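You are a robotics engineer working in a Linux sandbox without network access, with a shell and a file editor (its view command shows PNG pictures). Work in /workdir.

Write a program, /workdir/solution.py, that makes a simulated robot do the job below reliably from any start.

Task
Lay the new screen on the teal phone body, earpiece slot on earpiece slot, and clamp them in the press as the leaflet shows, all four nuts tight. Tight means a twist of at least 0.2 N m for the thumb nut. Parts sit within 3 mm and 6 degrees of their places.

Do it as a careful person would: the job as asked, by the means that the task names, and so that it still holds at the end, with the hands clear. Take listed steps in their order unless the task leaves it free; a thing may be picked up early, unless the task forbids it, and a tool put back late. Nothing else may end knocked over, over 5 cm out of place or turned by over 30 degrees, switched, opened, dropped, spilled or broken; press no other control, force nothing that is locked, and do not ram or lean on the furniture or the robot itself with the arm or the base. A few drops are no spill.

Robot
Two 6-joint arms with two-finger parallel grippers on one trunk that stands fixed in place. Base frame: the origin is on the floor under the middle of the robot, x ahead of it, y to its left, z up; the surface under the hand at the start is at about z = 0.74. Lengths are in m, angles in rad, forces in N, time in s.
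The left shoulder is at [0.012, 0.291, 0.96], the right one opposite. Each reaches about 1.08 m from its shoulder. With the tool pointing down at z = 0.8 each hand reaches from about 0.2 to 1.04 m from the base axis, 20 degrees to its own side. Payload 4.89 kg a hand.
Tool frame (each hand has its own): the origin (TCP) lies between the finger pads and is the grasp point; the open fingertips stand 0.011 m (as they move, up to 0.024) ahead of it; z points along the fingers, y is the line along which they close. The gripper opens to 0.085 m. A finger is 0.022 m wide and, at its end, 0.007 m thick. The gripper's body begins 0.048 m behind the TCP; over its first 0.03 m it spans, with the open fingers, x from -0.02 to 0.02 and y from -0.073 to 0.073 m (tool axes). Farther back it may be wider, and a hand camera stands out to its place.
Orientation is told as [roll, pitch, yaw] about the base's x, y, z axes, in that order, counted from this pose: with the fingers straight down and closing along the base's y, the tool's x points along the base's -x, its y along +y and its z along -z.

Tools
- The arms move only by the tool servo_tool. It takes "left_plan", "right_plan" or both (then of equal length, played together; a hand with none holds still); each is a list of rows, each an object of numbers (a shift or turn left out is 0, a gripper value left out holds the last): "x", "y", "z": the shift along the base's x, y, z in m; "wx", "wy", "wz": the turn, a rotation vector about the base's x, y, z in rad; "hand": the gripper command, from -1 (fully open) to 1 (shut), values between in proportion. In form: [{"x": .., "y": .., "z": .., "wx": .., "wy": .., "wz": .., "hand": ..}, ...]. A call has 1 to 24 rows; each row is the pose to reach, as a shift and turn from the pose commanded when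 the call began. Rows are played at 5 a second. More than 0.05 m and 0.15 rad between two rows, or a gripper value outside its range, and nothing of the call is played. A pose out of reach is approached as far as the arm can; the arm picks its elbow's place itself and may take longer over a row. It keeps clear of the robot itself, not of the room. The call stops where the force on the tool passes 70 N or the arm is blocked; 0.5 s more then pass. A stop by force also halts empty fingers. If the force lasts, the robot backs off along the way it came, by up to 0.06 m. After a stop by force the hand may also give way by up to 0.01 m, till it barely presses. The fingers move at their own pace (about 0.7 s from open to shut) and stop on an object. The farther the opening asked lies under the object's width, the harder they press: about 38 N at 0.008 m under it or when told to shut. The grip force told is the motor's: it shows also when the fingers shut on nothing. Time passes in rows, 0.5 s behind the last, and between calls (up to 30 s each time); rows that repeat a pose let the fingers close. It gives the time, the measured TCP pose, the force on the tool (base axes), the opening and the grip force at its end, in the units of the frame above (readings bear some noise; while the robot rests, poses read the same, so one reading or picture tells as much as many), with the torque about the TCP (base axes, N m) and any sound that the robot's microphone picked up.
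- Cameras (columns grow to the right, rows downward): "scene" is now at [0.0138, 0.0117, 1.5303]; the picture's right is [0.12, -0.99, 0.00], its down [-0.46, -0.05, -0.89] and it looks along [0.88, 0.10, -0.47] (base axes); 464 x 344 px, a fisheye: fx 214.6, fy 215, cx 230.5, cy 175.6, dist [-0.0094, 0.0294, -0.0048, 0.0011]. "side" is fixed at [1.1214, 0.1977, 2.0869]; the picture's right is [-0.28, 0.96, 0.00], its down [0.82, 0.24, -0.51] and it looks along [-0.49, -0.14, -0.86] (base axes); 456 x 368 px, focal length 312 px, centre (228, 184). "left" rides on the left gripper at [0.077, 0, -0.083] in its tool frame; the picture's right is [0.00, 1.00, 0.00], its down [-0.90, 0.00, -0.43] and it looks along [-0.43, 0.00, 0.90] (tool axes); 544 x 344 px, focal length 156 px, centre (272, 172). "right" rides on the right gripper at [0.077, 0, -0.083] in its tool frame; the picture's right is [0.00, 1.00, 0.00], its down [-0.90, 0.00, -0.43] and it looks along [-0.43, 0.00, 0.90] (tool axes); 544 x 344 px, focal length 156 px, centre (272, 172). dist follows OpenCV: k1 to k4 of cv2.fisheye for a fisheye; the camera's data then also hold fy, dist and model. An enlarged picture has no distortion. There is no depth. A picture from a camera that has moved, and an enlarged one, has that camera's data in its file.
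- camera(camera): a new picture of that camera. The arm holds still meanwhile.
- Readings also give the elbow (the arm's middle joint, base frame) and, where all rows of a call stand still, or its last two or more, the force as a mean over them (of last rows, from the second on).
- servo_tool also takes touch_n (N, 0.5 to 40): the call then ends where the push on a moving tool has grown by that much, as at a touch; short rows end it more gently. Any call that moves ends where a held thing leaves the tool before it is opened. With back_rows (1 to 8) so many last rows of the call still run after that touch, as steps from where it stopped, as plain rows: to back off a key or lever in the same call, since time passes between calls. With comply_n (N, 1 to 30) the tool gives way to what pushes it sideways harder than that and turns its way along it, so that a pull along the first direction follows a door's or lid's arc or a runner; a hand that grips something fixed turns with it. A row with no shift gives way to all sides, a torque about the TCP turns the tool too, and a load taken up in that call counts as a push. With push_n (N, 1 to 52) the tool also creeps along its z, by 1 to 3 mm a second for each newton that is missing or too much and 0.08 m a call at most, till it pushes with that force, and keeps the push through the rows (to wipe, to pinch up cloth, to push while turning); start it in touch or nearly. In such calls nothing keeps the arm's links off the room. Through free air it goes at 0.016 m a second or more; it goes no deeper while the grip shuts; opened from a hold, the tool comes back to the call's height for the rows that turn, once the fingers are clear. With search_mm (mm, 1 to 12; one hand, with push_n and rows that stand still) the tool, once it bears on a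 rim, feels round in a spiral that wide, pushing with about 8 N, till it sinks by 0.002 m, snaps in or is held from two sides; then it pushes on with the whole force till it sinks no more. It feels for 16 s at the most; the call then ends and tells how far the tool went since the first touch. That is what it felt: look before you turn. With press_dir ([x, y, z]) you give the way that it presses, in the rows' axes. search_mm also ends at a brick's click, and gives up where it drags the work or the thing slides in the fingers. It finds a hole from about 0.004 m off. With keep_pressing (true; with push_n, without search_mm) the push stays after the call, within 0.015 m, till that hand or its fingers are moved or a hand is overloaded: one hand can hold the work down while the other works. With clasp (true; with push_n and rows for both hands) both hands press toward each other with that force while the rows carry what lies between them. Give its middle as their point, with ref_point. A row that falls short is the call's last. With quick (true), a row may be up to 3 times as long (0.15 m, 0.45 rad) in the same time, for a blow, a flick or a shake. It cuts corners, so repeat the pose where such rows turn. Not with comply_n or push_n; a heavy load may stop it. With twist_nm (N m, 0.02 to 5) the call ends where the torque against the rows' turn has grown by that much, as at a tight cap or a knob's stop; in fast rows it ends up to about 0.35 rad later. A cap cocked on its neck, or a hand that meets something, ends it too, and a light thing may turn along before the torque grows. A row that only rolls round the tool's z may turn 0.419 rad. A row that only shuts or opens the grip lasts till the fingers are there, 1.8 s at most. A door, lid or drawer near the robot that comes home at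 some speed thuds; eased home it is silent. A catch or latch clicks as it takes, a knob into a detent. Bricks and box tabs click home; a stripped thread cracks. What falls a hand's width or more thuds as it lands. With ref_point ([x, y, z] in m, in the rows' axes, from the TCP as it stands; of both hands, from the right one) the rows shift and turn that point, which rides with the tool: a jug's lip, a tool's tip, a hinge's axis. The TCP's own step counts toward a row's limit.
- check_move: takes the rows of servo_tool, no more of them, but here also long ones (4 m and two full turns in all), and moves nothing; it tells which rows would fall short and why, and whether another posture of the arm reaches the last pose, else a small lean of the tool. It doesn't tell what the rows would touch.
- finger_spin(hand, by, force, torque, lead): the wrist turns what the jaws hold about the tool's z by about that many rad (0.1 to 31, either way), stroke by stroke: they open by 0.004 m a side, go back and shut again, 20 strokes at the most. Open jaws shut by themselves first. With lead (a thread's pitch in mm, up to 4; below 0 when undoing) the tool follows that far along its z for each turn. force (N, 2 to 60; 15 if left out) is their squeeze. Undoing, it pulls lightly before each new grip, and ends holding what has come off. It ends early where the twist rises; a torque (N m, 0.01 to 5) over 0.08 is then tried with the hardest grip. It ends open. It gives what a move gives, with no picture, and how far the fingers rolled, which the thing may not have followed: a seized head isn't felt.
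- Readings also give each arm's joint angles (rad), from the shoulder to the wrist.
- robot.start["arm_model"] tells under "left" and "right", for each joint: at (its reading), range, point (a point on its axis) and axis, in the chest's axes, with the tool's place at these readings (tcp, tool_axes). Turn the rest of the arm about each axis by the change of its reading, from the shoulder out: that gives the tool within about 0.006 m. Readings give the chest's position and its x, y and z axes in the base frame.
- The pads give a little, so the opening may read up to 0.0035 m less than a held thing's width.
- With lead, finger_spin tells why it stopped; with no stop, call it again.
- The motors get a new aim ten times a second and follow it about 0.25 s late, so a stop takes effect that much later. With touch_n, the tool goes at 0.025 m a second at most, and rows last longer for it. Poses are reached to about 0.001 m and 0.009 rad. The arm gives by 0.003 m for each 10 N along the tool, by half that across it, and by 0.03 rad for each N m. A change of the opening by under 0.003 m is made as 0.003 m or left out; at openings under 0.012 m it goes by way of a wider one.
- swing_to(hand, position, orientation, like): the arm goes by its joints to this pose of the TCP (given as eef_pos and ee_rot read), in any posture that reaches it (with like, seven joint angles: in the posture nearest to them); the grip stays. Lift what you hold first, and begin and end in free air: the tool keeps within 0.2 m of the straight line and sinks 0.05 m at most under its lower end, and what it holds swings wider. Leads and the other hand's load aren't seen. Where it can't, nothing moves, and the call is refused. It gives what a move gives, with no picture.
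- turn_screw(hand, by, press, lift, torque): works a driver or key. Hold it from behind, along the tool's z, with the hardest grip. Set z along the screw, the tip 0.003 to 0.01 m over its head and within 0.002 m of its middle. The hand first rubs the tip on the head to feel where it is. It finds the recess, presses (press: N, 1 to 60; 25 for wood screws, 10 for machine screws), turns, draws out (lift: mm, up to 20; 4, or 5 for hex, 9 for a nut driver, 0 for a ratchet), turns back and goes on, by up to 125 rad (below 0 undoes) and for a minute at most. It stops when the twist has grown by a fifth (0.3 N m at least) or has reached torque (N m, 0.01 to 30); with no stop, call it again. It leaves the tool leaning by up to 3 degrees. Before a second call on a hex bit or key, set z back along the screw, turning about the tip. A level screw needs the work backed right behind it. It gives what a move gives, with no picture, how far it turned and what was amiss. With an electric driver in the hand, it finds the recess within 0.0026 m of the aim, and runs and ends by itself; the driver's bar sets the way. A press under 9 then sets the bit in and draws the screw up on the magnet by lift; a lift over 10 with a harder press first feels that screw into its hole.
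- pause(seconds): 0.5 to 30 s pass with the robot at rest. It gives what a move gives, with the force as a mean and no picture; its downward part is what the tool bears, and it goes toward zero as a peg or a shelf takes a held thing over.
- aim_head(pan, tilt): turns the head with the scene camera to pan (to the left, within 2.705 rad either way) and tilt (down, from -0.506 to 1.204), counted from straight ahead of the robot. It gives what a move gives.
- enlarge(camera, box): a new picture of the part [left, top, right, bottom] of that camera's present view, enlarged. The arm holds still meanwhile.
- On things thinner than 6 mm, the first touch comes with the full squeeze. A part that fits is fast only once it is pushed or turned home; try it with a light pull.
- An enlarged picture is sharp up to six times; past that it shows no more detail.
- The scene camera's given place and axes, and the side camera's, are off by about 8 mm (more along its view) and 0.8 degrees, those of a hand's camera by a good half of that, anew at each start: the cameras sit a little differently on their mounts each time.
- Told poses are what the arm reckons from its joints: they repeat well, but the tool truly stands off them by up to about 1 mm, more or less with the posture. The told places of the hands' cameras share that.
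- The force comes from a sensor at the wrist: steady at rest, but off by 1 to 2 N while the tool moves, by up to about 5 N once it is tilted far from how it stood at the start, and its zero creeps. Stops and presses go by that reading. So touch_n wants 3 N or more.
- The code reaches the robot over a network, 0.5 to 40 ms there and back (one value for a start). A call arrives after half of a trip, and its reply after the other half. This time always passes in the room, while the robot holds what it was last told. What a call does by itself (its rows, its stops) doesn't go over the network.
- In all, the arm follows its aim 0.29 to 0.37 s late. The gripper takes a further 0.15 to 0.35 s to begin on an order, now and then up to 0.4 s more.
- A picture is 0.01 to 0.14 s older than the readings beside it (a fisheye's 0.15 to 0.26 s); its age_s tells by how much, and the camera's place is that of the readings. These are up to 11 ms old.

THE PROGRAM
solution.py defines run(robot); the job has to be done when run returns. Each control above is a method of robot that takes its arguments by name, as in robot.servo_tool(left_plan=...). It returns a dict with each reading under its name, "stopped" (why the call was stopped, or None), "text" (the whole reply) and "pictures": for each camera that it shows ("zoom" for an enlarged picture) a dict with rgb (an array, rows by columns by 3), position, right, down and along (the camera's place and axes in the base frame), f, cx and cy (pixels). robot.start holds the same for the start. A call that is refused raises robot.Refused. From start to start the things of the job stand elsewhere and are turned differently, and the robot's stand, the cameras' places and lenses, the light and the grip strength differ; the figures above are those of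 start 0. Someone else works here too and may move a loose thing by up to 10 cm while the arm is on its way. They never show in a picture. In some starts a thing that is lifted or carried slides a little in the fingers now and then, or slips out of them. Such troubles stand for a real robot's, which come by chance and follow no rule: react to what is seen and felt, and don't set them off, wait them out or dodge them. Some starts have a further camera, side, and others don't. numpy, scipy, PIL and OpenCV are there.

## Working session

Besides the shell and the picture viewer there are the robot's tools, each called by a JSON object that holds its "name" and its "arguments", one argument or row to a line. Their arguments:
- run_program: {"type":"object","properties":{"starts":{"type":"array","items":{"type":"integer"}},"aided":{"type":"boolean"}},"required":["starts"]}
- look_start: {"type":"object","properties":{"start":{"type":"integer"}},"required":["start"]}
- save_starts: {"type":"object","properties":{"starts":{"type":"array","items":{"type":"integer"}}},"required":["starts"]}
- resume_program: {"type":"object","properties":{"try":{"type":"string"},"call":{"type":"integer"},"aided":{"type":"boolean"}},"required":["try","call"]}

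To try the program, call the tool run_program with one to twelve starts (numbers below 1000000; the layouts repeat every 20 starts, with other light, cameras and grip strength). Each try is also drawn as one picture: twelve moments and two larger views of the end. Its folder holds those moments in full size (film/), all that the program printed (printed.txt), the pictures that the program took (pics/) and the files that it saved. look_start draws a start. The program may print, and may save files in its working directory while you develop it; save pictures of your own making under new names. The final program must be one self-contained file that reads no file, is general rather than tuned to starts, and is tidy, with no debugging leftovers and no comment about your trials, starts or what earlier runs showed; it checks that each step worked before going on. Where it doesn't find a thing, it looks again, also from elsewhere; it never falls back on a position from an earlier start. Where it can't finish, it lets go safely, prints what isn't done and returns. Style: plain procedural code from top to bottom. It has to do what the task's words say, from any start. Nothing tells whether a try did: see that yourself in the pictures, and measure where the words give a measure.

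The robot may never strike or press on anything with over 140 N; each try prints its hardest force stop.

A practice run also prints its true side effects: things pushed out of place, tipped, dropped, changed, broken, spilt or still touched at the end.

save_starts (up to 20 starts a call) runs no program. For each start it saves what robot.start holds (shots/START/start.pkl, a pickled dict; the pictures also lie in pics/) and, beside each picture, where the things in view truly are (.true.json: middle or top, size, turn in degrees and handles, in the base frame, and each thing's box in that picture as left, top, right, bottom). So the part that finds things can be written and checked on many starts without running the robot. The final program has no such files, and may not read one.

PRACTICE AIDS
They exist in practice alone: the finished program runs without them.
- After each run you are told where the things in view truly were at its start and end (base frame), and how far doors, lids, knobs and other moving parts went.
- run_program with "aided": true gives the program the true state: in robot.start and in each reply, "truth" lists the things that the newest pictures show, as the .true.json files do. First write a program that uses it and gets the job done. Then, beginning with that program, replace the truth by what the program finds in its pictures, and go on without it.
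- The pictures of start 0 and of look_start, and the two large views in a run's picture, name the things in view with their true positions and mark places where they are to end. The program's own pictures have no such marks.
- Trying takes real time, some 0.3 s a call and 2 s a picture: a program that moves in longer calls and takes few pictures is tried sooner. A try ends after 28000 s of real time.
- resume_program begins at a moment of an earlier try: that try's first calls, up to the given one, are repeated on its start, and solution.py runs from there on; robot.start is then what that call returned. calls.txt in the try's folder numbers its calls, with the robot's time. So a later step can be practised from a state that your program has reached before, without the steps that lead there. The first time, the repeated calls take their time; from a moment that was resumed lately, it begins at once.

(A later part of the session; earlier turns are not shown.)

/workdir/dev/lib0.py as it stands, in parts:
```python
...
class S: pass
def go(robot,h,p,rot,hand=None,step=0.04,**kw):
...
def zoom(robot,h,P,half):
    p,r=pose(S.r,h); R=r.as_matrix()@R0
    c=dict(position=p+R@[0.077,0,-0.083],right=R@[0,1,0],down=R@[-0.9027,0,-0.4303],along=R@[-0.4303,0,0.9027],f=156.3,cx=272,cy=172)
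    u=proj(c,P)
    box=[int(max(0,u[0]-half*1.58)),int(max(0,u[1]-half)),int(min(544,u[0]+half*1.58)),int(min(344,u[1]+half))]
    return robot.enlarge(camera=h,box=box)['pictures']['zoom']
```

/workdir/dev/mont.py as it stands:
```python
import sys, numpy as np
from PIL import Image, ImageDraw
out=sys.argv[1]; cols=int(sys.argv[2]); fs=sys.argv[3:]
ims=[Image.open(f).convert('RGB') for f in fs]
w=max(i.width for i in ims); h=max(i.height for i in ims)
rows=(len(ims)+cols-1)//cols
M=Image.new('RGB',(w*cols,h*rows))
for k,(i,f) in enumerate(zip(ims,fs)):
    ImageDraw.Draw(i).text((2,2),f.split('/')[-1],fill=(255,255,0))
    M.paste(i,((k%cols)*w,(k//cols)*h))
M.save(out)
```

{"name": "run_program", "arguments": {
  "starts": [0],
  "aided": true
}}

```text
start 0: the program ran to its end; ended at 107 s after 91 calls; force stops 0; side effects: none; picture: runs/004_start0/film.png
truly, at the start (base frame, m): press base middle [0.85, -0.183, 0.766], turned -82.0 degrees; silicone bed middle [0.74, 0.017, 0.758], turned -86.0 degrees; bare phone body middle [0.83, 0.024, 0.76], turned -86.0 degrees; new screen middle [0.92, 0.031, 0.757], turned -86.0 degrees; soft pad middle [0.81, -0.379, 0.758], turned -93.0 degrees; pressure plate middle [0.9, -0.385, 0.759], turned -93.0 degrees; clamp bar middle [0.656, -0.36, 0.744], turned 170.0 degrees; clamp bar middle [0.717, -0.416, 0.744], turned 7.0 degrees; stop sleeve middle [0.713, -0.121, 0.751], turned -172.0 degrees; stop sleeve middle [0.656, -0.13, 0.751], turned -125.0 degrees; stop sleeve middle [0.679, -0.252, 0.751], turned 78.0 degrees; stop sleeve middle [0.959, -0.087, 0.751], turned -86.0 degrees; thumb nut middle [0.653, -0.032, 0.747], turned -108.0 degrees; thumb nut middle [0.998, -0.219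, 0.747], turned 161.0 degrees; thumb nut middle [0.699, -0.168, 0.747], turned -17.0 degrees; thumb nut middle [0.736, -0.244, 0.747], turned -5.0 degrees
truly, at the end (base frame, m): press base middle [0.85, -0.183, 0.766], turned -82.0 degrees; silicone bed middle [0.74, 0.017, 0.758], turned -86.0 degrees; bare phone body middle [0.83, 0.024, 0.76], turned -86.0 degrees; new screen middle [0.92, 0.031, 0.757], turned -86.0 degrees; soft pad middle [0.81, -0.379, 0.758], turned -93.0 degrees; pressure plate middle [0.9, -0.385, 0.759], turned -93.0 degrees; clamp bar middle [0.656, -0.36, 0.744], turned 170.0 degrees; clamp bar middle [0.717, -0.416, 0.744], turned 7.0 degrees; stop sleeve middle [0.713, -0.121, 0.751], turned -172.0 degrees; stop sleeve middle [0.656, -0.13, 0.751], turned -125.0 degrees; stop sleeve middle [0.679, -0.252, 0.751], turned 78.0 degrees; stop sleeve middle [0.959, -0.087, 0.751], turned -86.0 degrees; thumb nut middle [0.653, -0.032, 0.747], turned -108.0 degrees; thumb nut middle [0.998, -0.219, 0.747], turned 161.0 degrees; thumb nut middle [0.699, -0.168, 0.747], turned -17.0 degrees; thumb nut middle [0.737, -0.239, 0.747], turned -5.0 degrees
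7.8
1 0.0 [0.73, -0.3052, 0.7639] [-0.1, 0.0, 1.6] stopped in row 7 (right hand): the force on the tool changed by as much as was asked; the commanded pose now lies on the row's line, as far along as the tool got 65.3
0.75 0.0108 [0.7301, -0.305, 0.7641] [0.3, 0.5, 1.1] stopped in row 6 (right hand): the force on the tool changed by as much as was asked; the commanded pose now lies on the row's line, as far along as the tool got 72.3
0.5 0.0208 [0.7302, -0.3049, 0.764] [0.3, -0.3, 1.6] stopped in row 7 (right hand): the force on the tool changed by as much as was asked; the commanded pose now lies on the row's line, as far along as the tool got 79.2
0 0.0428 [0.7299, -0.3048, 0.7619] [-0.8, 0.0, 0.6] stopped in row 8 (right hand): the force on the tool changed by as much as was asked; the commanded pose now lies on the row's line, as far along as the tool got 86.7
-0.5 0.064 [0.7301, -0.3048, 0.7578] [-1.0, 0.1, 1.8] stopped in row 10 (right hand): the force on the tool changed by as much as was asked; the commanded pose now lies on the row's line, as far along as the tool got 93.7
-0.7 0.0728 [0.7301, -0.3051, 0.7624] [-0.1, -0.5, 0.1] stopped in row 8 (right hand): the force on the tool changed by as much as was asked; the commanded pose now lies on the row's line, as far along as the tool got 99.0
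-1 0.0853 [0.7304, -0.3053, 0.7586] [-1.5, -1.0, 2.5] stopped in row 9 (right hand): the force on the tool changed by as much as was asked; the commanded pose now lies on the row's line, as far along as the tool got 104.6
t: 104.6
left_eef_pos: [0.5002, 0.3507, 1.0496]
left_ee_rot: [0.0, 0.0, 0.0]
left_ft_force: [0.5, 0.3, 0.2]
left_ft_torque: [-0.05, 0.07, 0.0]
left_grip_width: 0.0853
left_grasp_force: 0.1
left_joint angles: [-0.15, -0.133, 0.0, 1.936, 1.801, 1.571, -0.148]
left_elbow: [0.0049, 0.405, 1.3809]
right_eef_pos: [0.7304, -0.3053, 0.7586]
right_ee_rot: [0.002, 0.002, 0.0]
right_ft_force: [-1.5, -1.0, 2.5]
right_ft_torque: [0.15, -0.16, 0.01]
right_grip_width: 0.0853
right_grasp_force: 0.5
right_joint angles: [-0.03, 0.738, 0.0, 1.604, 2.342, 1.569, -0.03]
right_elbow: [0.346, -0.421, 1.2739]
right joints allow a turn about the tool's z of: [2.967, -2.967]
chest position: [0.0001, 0.0001, 0.9599]
chest axes: [[1.0, 0.0, 0.0], [0.0, 1.0, 0.0], [0.0, 0.0, 1.0]]
head pan, tilt: [0.117, 0.485]
stopped in row 9 (right hand): the force on the tool changed by as much as was asked; the commanded pose now lies on the row's line, as far along as the tool got
```

```bash
cd /workdir; head -c 6000 runs/004_start0/printed.txt; cd runs/004_start0/pics; fs=($(ls *.png | grep -v ^000)); python3 - <<E
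from PIL import Image
fs="${fs[@]:1:3}".split()
M=Image.new('RGB',(544*3,344))
for i,f in enumerate(fs): M.paste(Image.open(f),(544*i,0))
M.rotate(180).save('/workdir/m1.png')
E
python3 /workdir/dev/mont.py /workdir/m2.png 3 ${fs[@]:4:9}
```

```text
[{'name': 'press base', 'centre': [0.85, -0.183, 0.766], 'size': [0.16, 0.116, 0.053], 'yaw': -82.0, 'tilt': 0, 'foot_top_z': [0.74, 0.793]}, {'name': 'silicone bed', 'centre': [0.74, 0.017, 0.758], 'size': [0.124, 0.059, 0.004], 'yaw': -86.0, 'tilt': 0, 'foot_top_z': [0.756, 0.76]}]
[ 0.88  -0.183  0.86 ] 0 [0.8804, -0.1835, 0.8607] [-0.005, -0.002, 0.0] [0.126, 1.011, 0.0, 0.773, 1.785, 1.576, 0.124]
[ 0.82  -0.183  0.86 ] 0 [0.8204, -0.1826, 0.8598] [-0.005, -0.002, 0.0] [0.136, 0.848, 0.0, 1.087, 1.936, 1.576, 0.134]
[ 0.85534998 -0.16372884  0.86      ] 1.3 [0.8554, -0.1633, 0.86] [0.004, -0.004, 1.294] [0.15, 0.955, 0.0, 0.883, 1.836, 1.566, -1.143]
[ 0.87570666 -0.19846504  0.86      ] 2.6 [0.8755, -0.199, 0.8605] [-0.002, -0.003, 2.601] [0.105, 0.983, 0.0, 0.827, 1.808, 1.567, -2.496]
[ 0.83286222 -0.17268997  0.86      ] 2.6 [0.8335, -0.1729, 0.8599] [-0.002, -0.002, 2.6] [0.143, 0.888, 0.0, 1.011, 1.897, 1.567, -2.459]
[ 0.85  -0.183  0.9  ] 1.0 [0.8503, -0.1832, 0.9001] [-0.004, 0.001, 1.004] [0.129, 0.894, 0.0, 0.894, 1.789, 1.574, -0.874]
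[ 0.85  -0.183  0.9  ] -0.6 [0.85, -0.1835, 0.9] [0.002, 0.0, -0.597] [0.127, 0.892, 0.0, 0.899, 1.792, 1.569, 0.724]
[ 0.85141474 -0.2029499   0.86      ] -1.5 [0.8517, -0.2028, 0.86] [0.0, 0.0, -1.504] [0.105, 0.911, 0.0, 0.965, 1.878, 1.571, 1.607]
[ 0.87570666 -0.16753496  0.86      ] -2.6 [0.8762, -0.1676, 0.8606] [0.003, 0.005, -2.597] [0.143, 1.007, 0.0, 0.78, 1.796, 1.573, 2.74]
right hand would fall short: row 1 (row 1: joint 3 at its end (1 is at the shoulder); short by 0.06 m and 0.332 rad; no clear posture reaches the last pose from here; it does with the tool turned by [0.367, -0.367, 0.0] rad about the base axes)
right hand would fall short: row 1 (row 1: joint 3 at its end (1 is at the shoulder); short by 0.039 m and 0.0 rad; no clear posture reaches the last pose from here; it does with the tool turned by [0.367, -0.367, 0.0] rad about the base axes)
-1 0.0853 51.1
-0.5 0.064 52.4
0 0.042 53.8
0.5 0.0212 55.1
0.75 0.01 56.5
1 0.0 57.8
1 0.0 [0.73, -0.3052, 0.7639] [-0.1, 0.0, 1.6] stopped in row 7 (right hand): the force on the tool changed by as much as was asked; the commanded pose now lies on the row's line, as far along as the tool got 65.3
0.75 0.0108 [0.7301, -0.305, 0.7641] [0.3, 0.5, 1.1] stopped in row 6 (right hand): the force on the tool changed by as much as was asked; the commanded pose now lies on the row's line, as far along as the tool got 72.3
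0.5 0.0208 [0.7302, -0.3049, 0.764] [0.3, -0.3, 1.6] stopped in row 7 (right hand): the force on the tool changed by as much as was asked; the commanded pose now lies on the row's line, as far along as the tool got 79.2
0 0.0428 [0.7299, -0.3048, 0.7619] [-0.8, 0.0, 0.6] stopped in row 8 (right hand): the force on the tool changed by as much as was asked; the commanded pose now lies on the row's line, as far along as the tool got 86.7
-0.5 0.064 [0.7301, -0.3048, 0.7578] [-1.0, 0.1, 1.8] stopped in row 10 (right hand): the force on the tool changed by as much as was asked; the commanded pose now lies on the row's line, as far along as the tool got 93.7
-0.7 0.0728 [0.7301, -0.3051, 0.7624] [-0.1, -0.5, 0.1] stopped in row 8 (right hand): the force on the tool changed by as much as was asked; the commanded pose now lies on the row's line, as far along as the tool got 99.0
-1 0.0853 [0.7304, -0.3053, 0.7586] [-1.5, -1.0, 2.5] stopped in row 9 (right hand): the force on the tool changed by as much as was asked; the commanded pose now lies on the row's line, as far along as the tool got 104.6
t: 104.6
left_eef_pos: [0.5002, 0.3507, 1.0496]
left_ee_rot: [0.0, 0.0, 0.0]
left_ft_force: [0.5, 0.3, 0.2]
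left_ft_torque: [-0.05, 0.07, 0.0]
left_grip_width: 0.0853
left_grasp_force: 0.1
left_joint angles: [-0.15, -0.133, 0.0, 1.936, 1.801, 1.571, -0.148]
left_elbow: [0.0049, 0.405, 1.3809]
right_eef_pos: [0.7304, -0.3053, 0.7586]
right_ee_rot: [0.002, 0.002, 0.0]
right_ft_force: [-1.5, -1.0, 2.5]
right_ft_torque: [0.15, -0.16, 0.01]
right_grip_width: 0.0853
right_grasp_force: 0.5
right_joint angles: [-0.03, 0.738, 0.0, 1.604, 2.342, 1.569, -0.03]
right_elbow: [0.346, -0.421, 1.2739]
right joints allow a turn about the tool's z of: [2.967, -2.967]
chest position: [0.0001, 0.0001, 0.9599]
chest axes: [[1.0, 0.0, 0.0], [0.0, 1.0, 0.0], [0.0, 0.0, 1.0]]
head pan, tilt: [0.117, 0.485]
stopped in row 9 (right hand): the force on the tool changed by as much as was asked; the commanded pose now lies on the row's line, as far along as the tool got
```

View /workdir/m1.png

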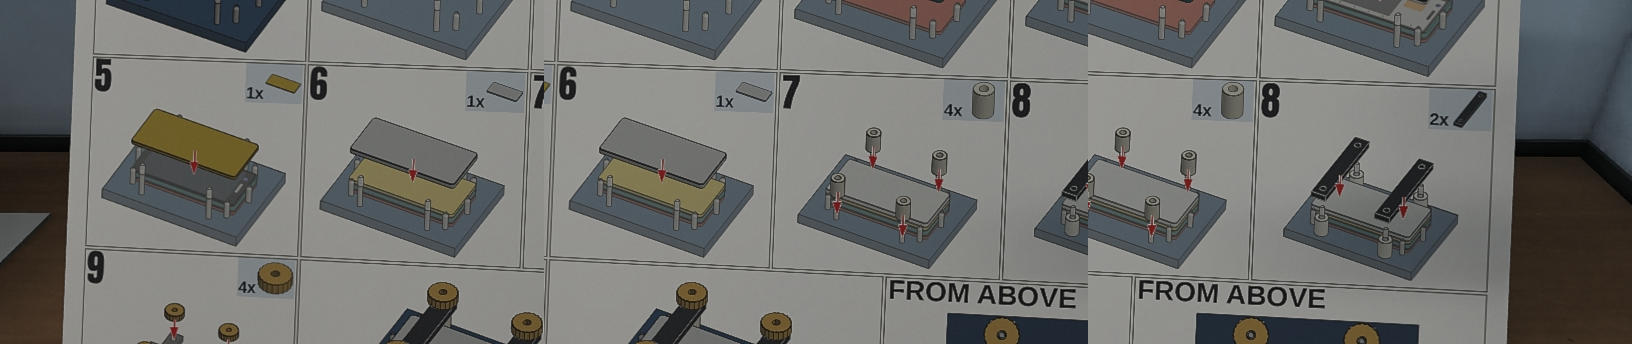

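View /workdir/m2.png

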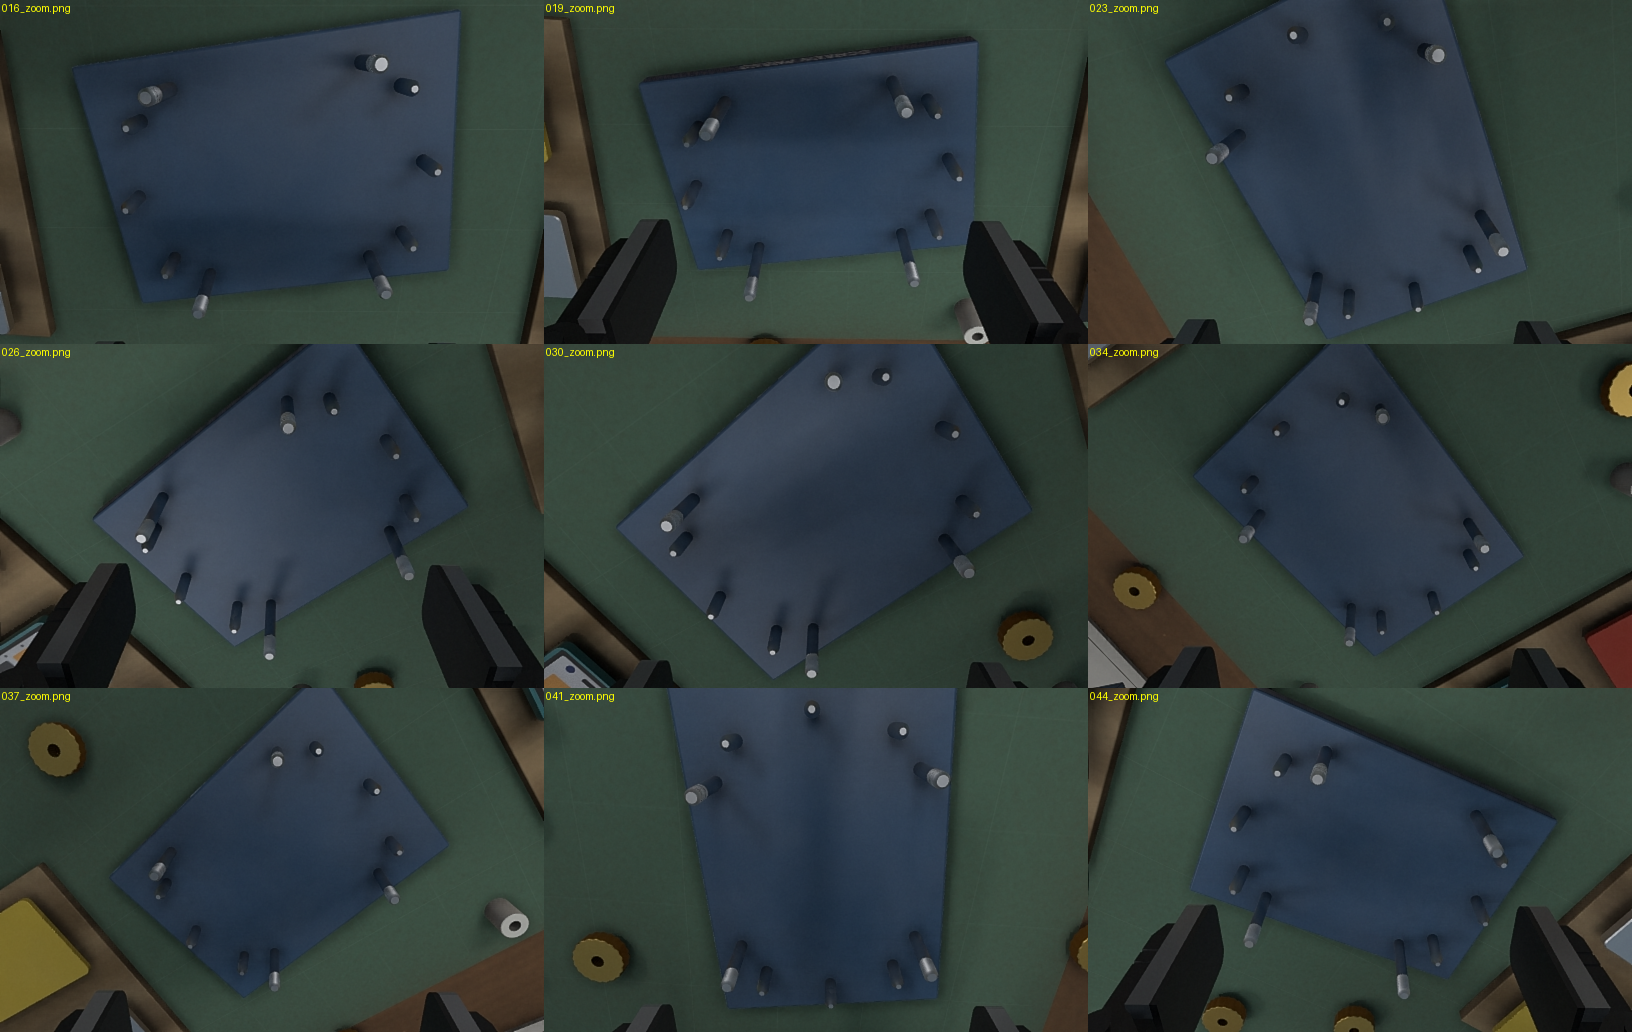

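```bash
cd /workdir; cat runs/004_start0/pics/016_zoom.json; echo; cat > dev/ba0.py <<'E'
import numpy as np, json, cv2
from PIL import Image
from scipy.optimize import least_squares
from scipy.spatial.transform import Rotation as Rot
D='/workdir/runs/004_start0/pics/'
def load(n):
    c=json.load(open(D+f'{n:03d}_zoom.json')); c={k:np.array(v) for k,v in c.items()}
    c['rgb']=np.array(Image.open(D+f'{n:03d}_zoom.png').convert('RGB')); return c
off={16:(0,0),19:(544,0),23:(1088,0),26:(0,344),30:(544,344),34:(1088,344),37:(0,688),41:(544,688),44:(1088,688)}
clicks={16:[(146,96),(380,64),(415,89),(126,128),(438,172),(125,209),(413,248),(386,294),(199,313)],
19:[(706,133),(907,112),(938,116),(959,178),(939,237),(914,283),(750,297),(686,206)],
23:[(1293,35),(1438,56),(1229,97),(1212,158),(1503,252),(1478,270),(1418,309),(1348,317),(1309,321),(1387,22)],
26:[(288,428),(334,411),(396,456),(416,518),(409,576),(269,656),(234,631),(178,602),(141,539),(145,550)],
30:[(833,382),(886,377),(955,434),(976,514),(969,573),(811,674),(772,653),(710,617),(673,553),(666,526)],
34:[(1342,402),(1383,417),(1277,433),(1244,490),(1244,537),(1484,549),(1476,568),(1437,613),(1350,642)],
37:[(277,761),(319,751),(377,791),(400,853),(395,900),(274,987),(155,874)],
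41:[(811,709),(725,743),(903,731),(943,780),(691,797),(727,986),(931,976)],
44:[(1277,773),(1318,778),(1234,825),(1249,943),(1403,995),(1496,853),(1504,864),(1232,891)]}
def cam(c,e):
    R=np.c_[c['right'],c['down'],c['along']]
    return c['position']+R@e[:3], R@Rot.from_rotvec(e[3:6]).as_matrix()
def proj(c,e,P):
    p,R=cam(c,e); q=(np.atleast_2d(P)-p)@R
    return q[:,:2]/q[:,2:]*c['f']*(1+e[6])+[c['cx'],c['cy']]
M=np.array([[sx*.04,sy*.045,.793] for sx in(1,-1) for sy in (1,-1)]+[[sx*.055,sy*.033,.775] for sx in(1,-1) for sy in (1,-1)]+[[.066,0,.775],[-.066,0,.775]])
Rb=Rot.from_euler('z',-82,degrees=True).as_matrix()
W=M@Rb.T+[.85,-.183,0]
obs=[]
for n,cl in clicks.items():
    c=load(n); g=cv2.GaussianBlur(c['rgb'][...,0].astype(float),(0,0),0.7)
    pr=proj(c,np.zeros(7),W)
    cl=np.array(cl,float)-off[n]
    sh=np.median([u-pr[np.argmin(np.linalg.norm(pr-u,axis=1))] for u in cl],0)
    for u in cl:
        k=np.argmin(np.linalg.norm(pr+sh-u,axis=1))
        obs.append((c,k,u+0.0))
def res(x):
    return np.concatenate([proj(c,x[:7],x[7:].reshape(-1,3)[k])[0]-u for c,k,u in obs]+[[ (x[7:].reshape(-1,3)[:4,2].mean()-0.793)*1e4]])
s=least_squares(res,np.r_[np.zeros(7),W.ravel()],loss='soft_l1',x_scale=1e-3)
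print(s.x[:7].round(4), np.round(res(s.x),1))
P=s.x[7:].reshape(-1,3); c0=P.mean(0)
d=(P[:2].mean(0)-P[2:4].mean(0)); yaw=np.arctan2(d[1],d[0]); print(c0,np.degrees(yaw))
print(((P-[c0[0],c0[1],0])@Rot.from_euler('z',yaw).as_matrix()).round(4))
e=s.x[:7]
cor={16:[(73,68),(460,11),(449,269),(141,303)],19:[(640,86),(977,42),(698,269)],26:[(93,520),(467,505),(234,646)],30:[(616,527),(1032,510),(773,679)],34:[(1194,476),(1522,556),(1375,657)],44:[(1191,888),(1557,821),(1449,978)]}
C=np.array([[sx*.08,sy*.058,.75] for sx in(1,-1) for sy in (1,-1)])@Rb.T+[.85,-.183,0]
ob=[]
for n,cl in cor.items():
    c=load(n); pr=proj(c,e,C)
    for u in np.array(cl,float)-off[n]: ob.append((c,np.argmin(np.linalg.norm(pr-u,axis=1)),u))
s=least_squares(lambda x:np.concatenate([proj(c,e,x.reshape(-1,3)[k])[0]-u for c,k,u in ob]),C.ravel(),x_scale=1e-3)
print(((s.x.reshape(-1,3)-[c0[0],c0[1],0])@Rot.from_euler('z',yaw).as_matrix()).round(4), s.fun.round(1))
E
python3 dev/ba0.py
```

```text
{"position": [0.8031, -0.1828, 0.9433], "right": [-0.0004, 1.0, -0.0052], "down": [0.9021, 0.0026, 0.4316], "along": [0.4316, -0.0045, -0.9021], "f": 433.7, "cx": 272.0, "cy": 260.8, "age_s": 0.044}
[ 0.0007 -0.0012 -0.0094  0.0006 -0.0116 -0.003  -0.0031] [-0.3  0.   0.7 -0.1 -0.2 -0.3  0.1 -0.1 -0.4 -0.1  0.4  0.9 -0.   0.5
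 -0.2  0.1 -1.2 -0.1 -0.1  0.6 -0.7  0.1 -0.2 -0.5  0.2  0.3  0.   0.2
  0.3 -0.2 -0.9 -0.7 -0.7  0.1  0.5  0.2  0.6 -0.6  0.1  0.2  0.7  0.2
 -0.   0.   0.2  0.9  0.1  0.6 -0.1 -0.2 -0.1  0.5 -0.2 -0.2  0.1  0.2
  0.5 -0.1  0.2 -0.1 -0.1  1.  -0.4 -0.2  0.4  0.2  0.   0.3  0.6 -0.5
  0.3 -0.8  0.5  0.3  0.   0.4 -0.6 -0.5 -0.4  0.  -0.7 -0.2 -1.  -0.
  0.1 -0.6  0.  -0.7  0.5 -0.7  0.   0.2  0.2 -0.2 -0.4 -0.6  0.4  0.4
  0.  -0.9  0.1 -0.2 -0.3  1.4  0.6 -0.3 -0.2  0.5 -0.1 -0.5 -0.7  0.6
  0.7  0.2  0.1 -0.1  0.3 -0.  -0.1 -0.4  0.1  0.   0.5  0.3 -0.6  0.9
  0.6 -0.9  0.3 -0.1 -0.  -0.3 -0.4  0.1  0.2  0.1 -0.8 -0.1  0.2  0.2
  0.2 -0.3 -1.   0.3 -0.5  3.1 -0.2  0.2  0.2 -0.8  0.2 -1.  -0.4  0.5
  0.8  0.3 -0. ]
[ 0.84983256 -0.1829395   0.78220033] -82.77020718455489
[[ 4.000e-02  4.430e-02  7.928e-01]
 [ 4.020e-02 -4.440e-02  7.926e-01]
 [-4.040e-02  4.420e-02  7.932e-01]
 [-4.000e-02 -4.430e-02  7.935e-01]
 [ 5.640e-02  3.340e-02  7.747e-01]
 [ 5.650e-02 -3.300e-02  7.745e-01]
 [-5.640e-02  3.310e-02  7.753e-01]
 [-5.630e-02 -3.330e-02  7.754e-01]
 [ 6.600e-02  2.000e-04  7.748e-01]
 [-6.590e-02 -1.000e-04  7.752e-01]]
[[ 0.0796  0.0577  0.7541]
 [ 0.0799 -0.0568  0.7536]
 [-0.0804  0.0574  0.7534]
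 [-0.0794 -0.0575  0.7536]] [-0.2  1.3 -0.5  0.4 -0.4  0.3  1.5 -0.6 -0.8 -1.   0.6  0.2  0.  -0.
 -0.4 -0.3  0.9  0.8  0.7 -0.4 -0.3  0.7 -0.9 -0.5  0.2 -0.5 -1.  -0.3
  1.1  0.3  0.1 -0.8 -0.4  0.1  0.4  0.7 -1.1 -0.2]
```

```bash
cd /workdir; cat dev/lib0.py > solution.py; cat >> solution.py <<'E'
import pickle
def run(robot):
    S.r=robot.start
    T={}
    def note(r):
        for t in r.get('truth',[]): T[(t['name'],tuple(np.round(t['centre'],2)))]=t
    note(S.r)
    out=[]
    def keep(tag,r):
        note(r)
        for k,p in r['pictures'].items(): out.append((tag,k,p,r.get('truth')))
    go(robot,'left',[0.45,0.42,1.08],0)
    go(robot,'right',[0.58,-0.25,1.08],0)
    keep('wide',robot.camera(camera='right'))
    B=[t for t in T.values() if t['name']=='press base'][0]; b=np.array(B['centre'])
    for dx,dy in [(-0.14,-0.2),(-0.14,0.15),(0.02,0.15),(0.02,-0.2)]:
        p=np.array([b[0]+dx,b[1]+dy,1.02])
        d=p[:2]-[0.06,-0.42]; n=np.linalg.norm(d)
        if n>0.85: p[:2]=[0.06,-0.42]+d*0.85/n
        go(robot,'right',p,0)
        keep('survey',robot.enlarge(camera='right',box=[136,40,408,212]))
    for name,half in [('press base',80),('silicone bed',70),('bare phone body',70),('new screen',70),('soft pad',70),('pressure plate',70),('clamp bar',70),('stop sleeve',30),('thumb nut',30)]:
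        t=[t for t in T.values() if t['name']==name][0]
        c=np.array(t['centre']); yaw=np.radians(t['yaw'])
        if name=='clamp bar': yaw=(yaw+np.pi)%np.pi-np.pi/2
        elif half==30: yaw=0
        elif name in('soft pad','pressure plate'): yaw=-((-yaw)%np.pi)
        else: yaw=yaw%np.pi
        p=np.r_[c[:2],0.83 if name!='press base' else 0.85]
        d=p[:2]-[0.06,-0.42]; n=np.linalg.norm(d)
        if n>0.9: p[:2]=[0.06,-0.42]+d*0.9/n
        p[1]=max(p[1],-0.53)
        go(robot,'right',np.r_[p[:2],0.86],yaw)
        go(robot,'right',p,yaw)
        z=zoom(robot,'right',c,half); out.append((name,'zoom',z,[t]))
        go(robot,'right',np.r_[p[:2],0.86],yaw)
    pickle.dump((out,list(T.values())),open('data.pkl','wb'))
E
```

```text
(no output)
```

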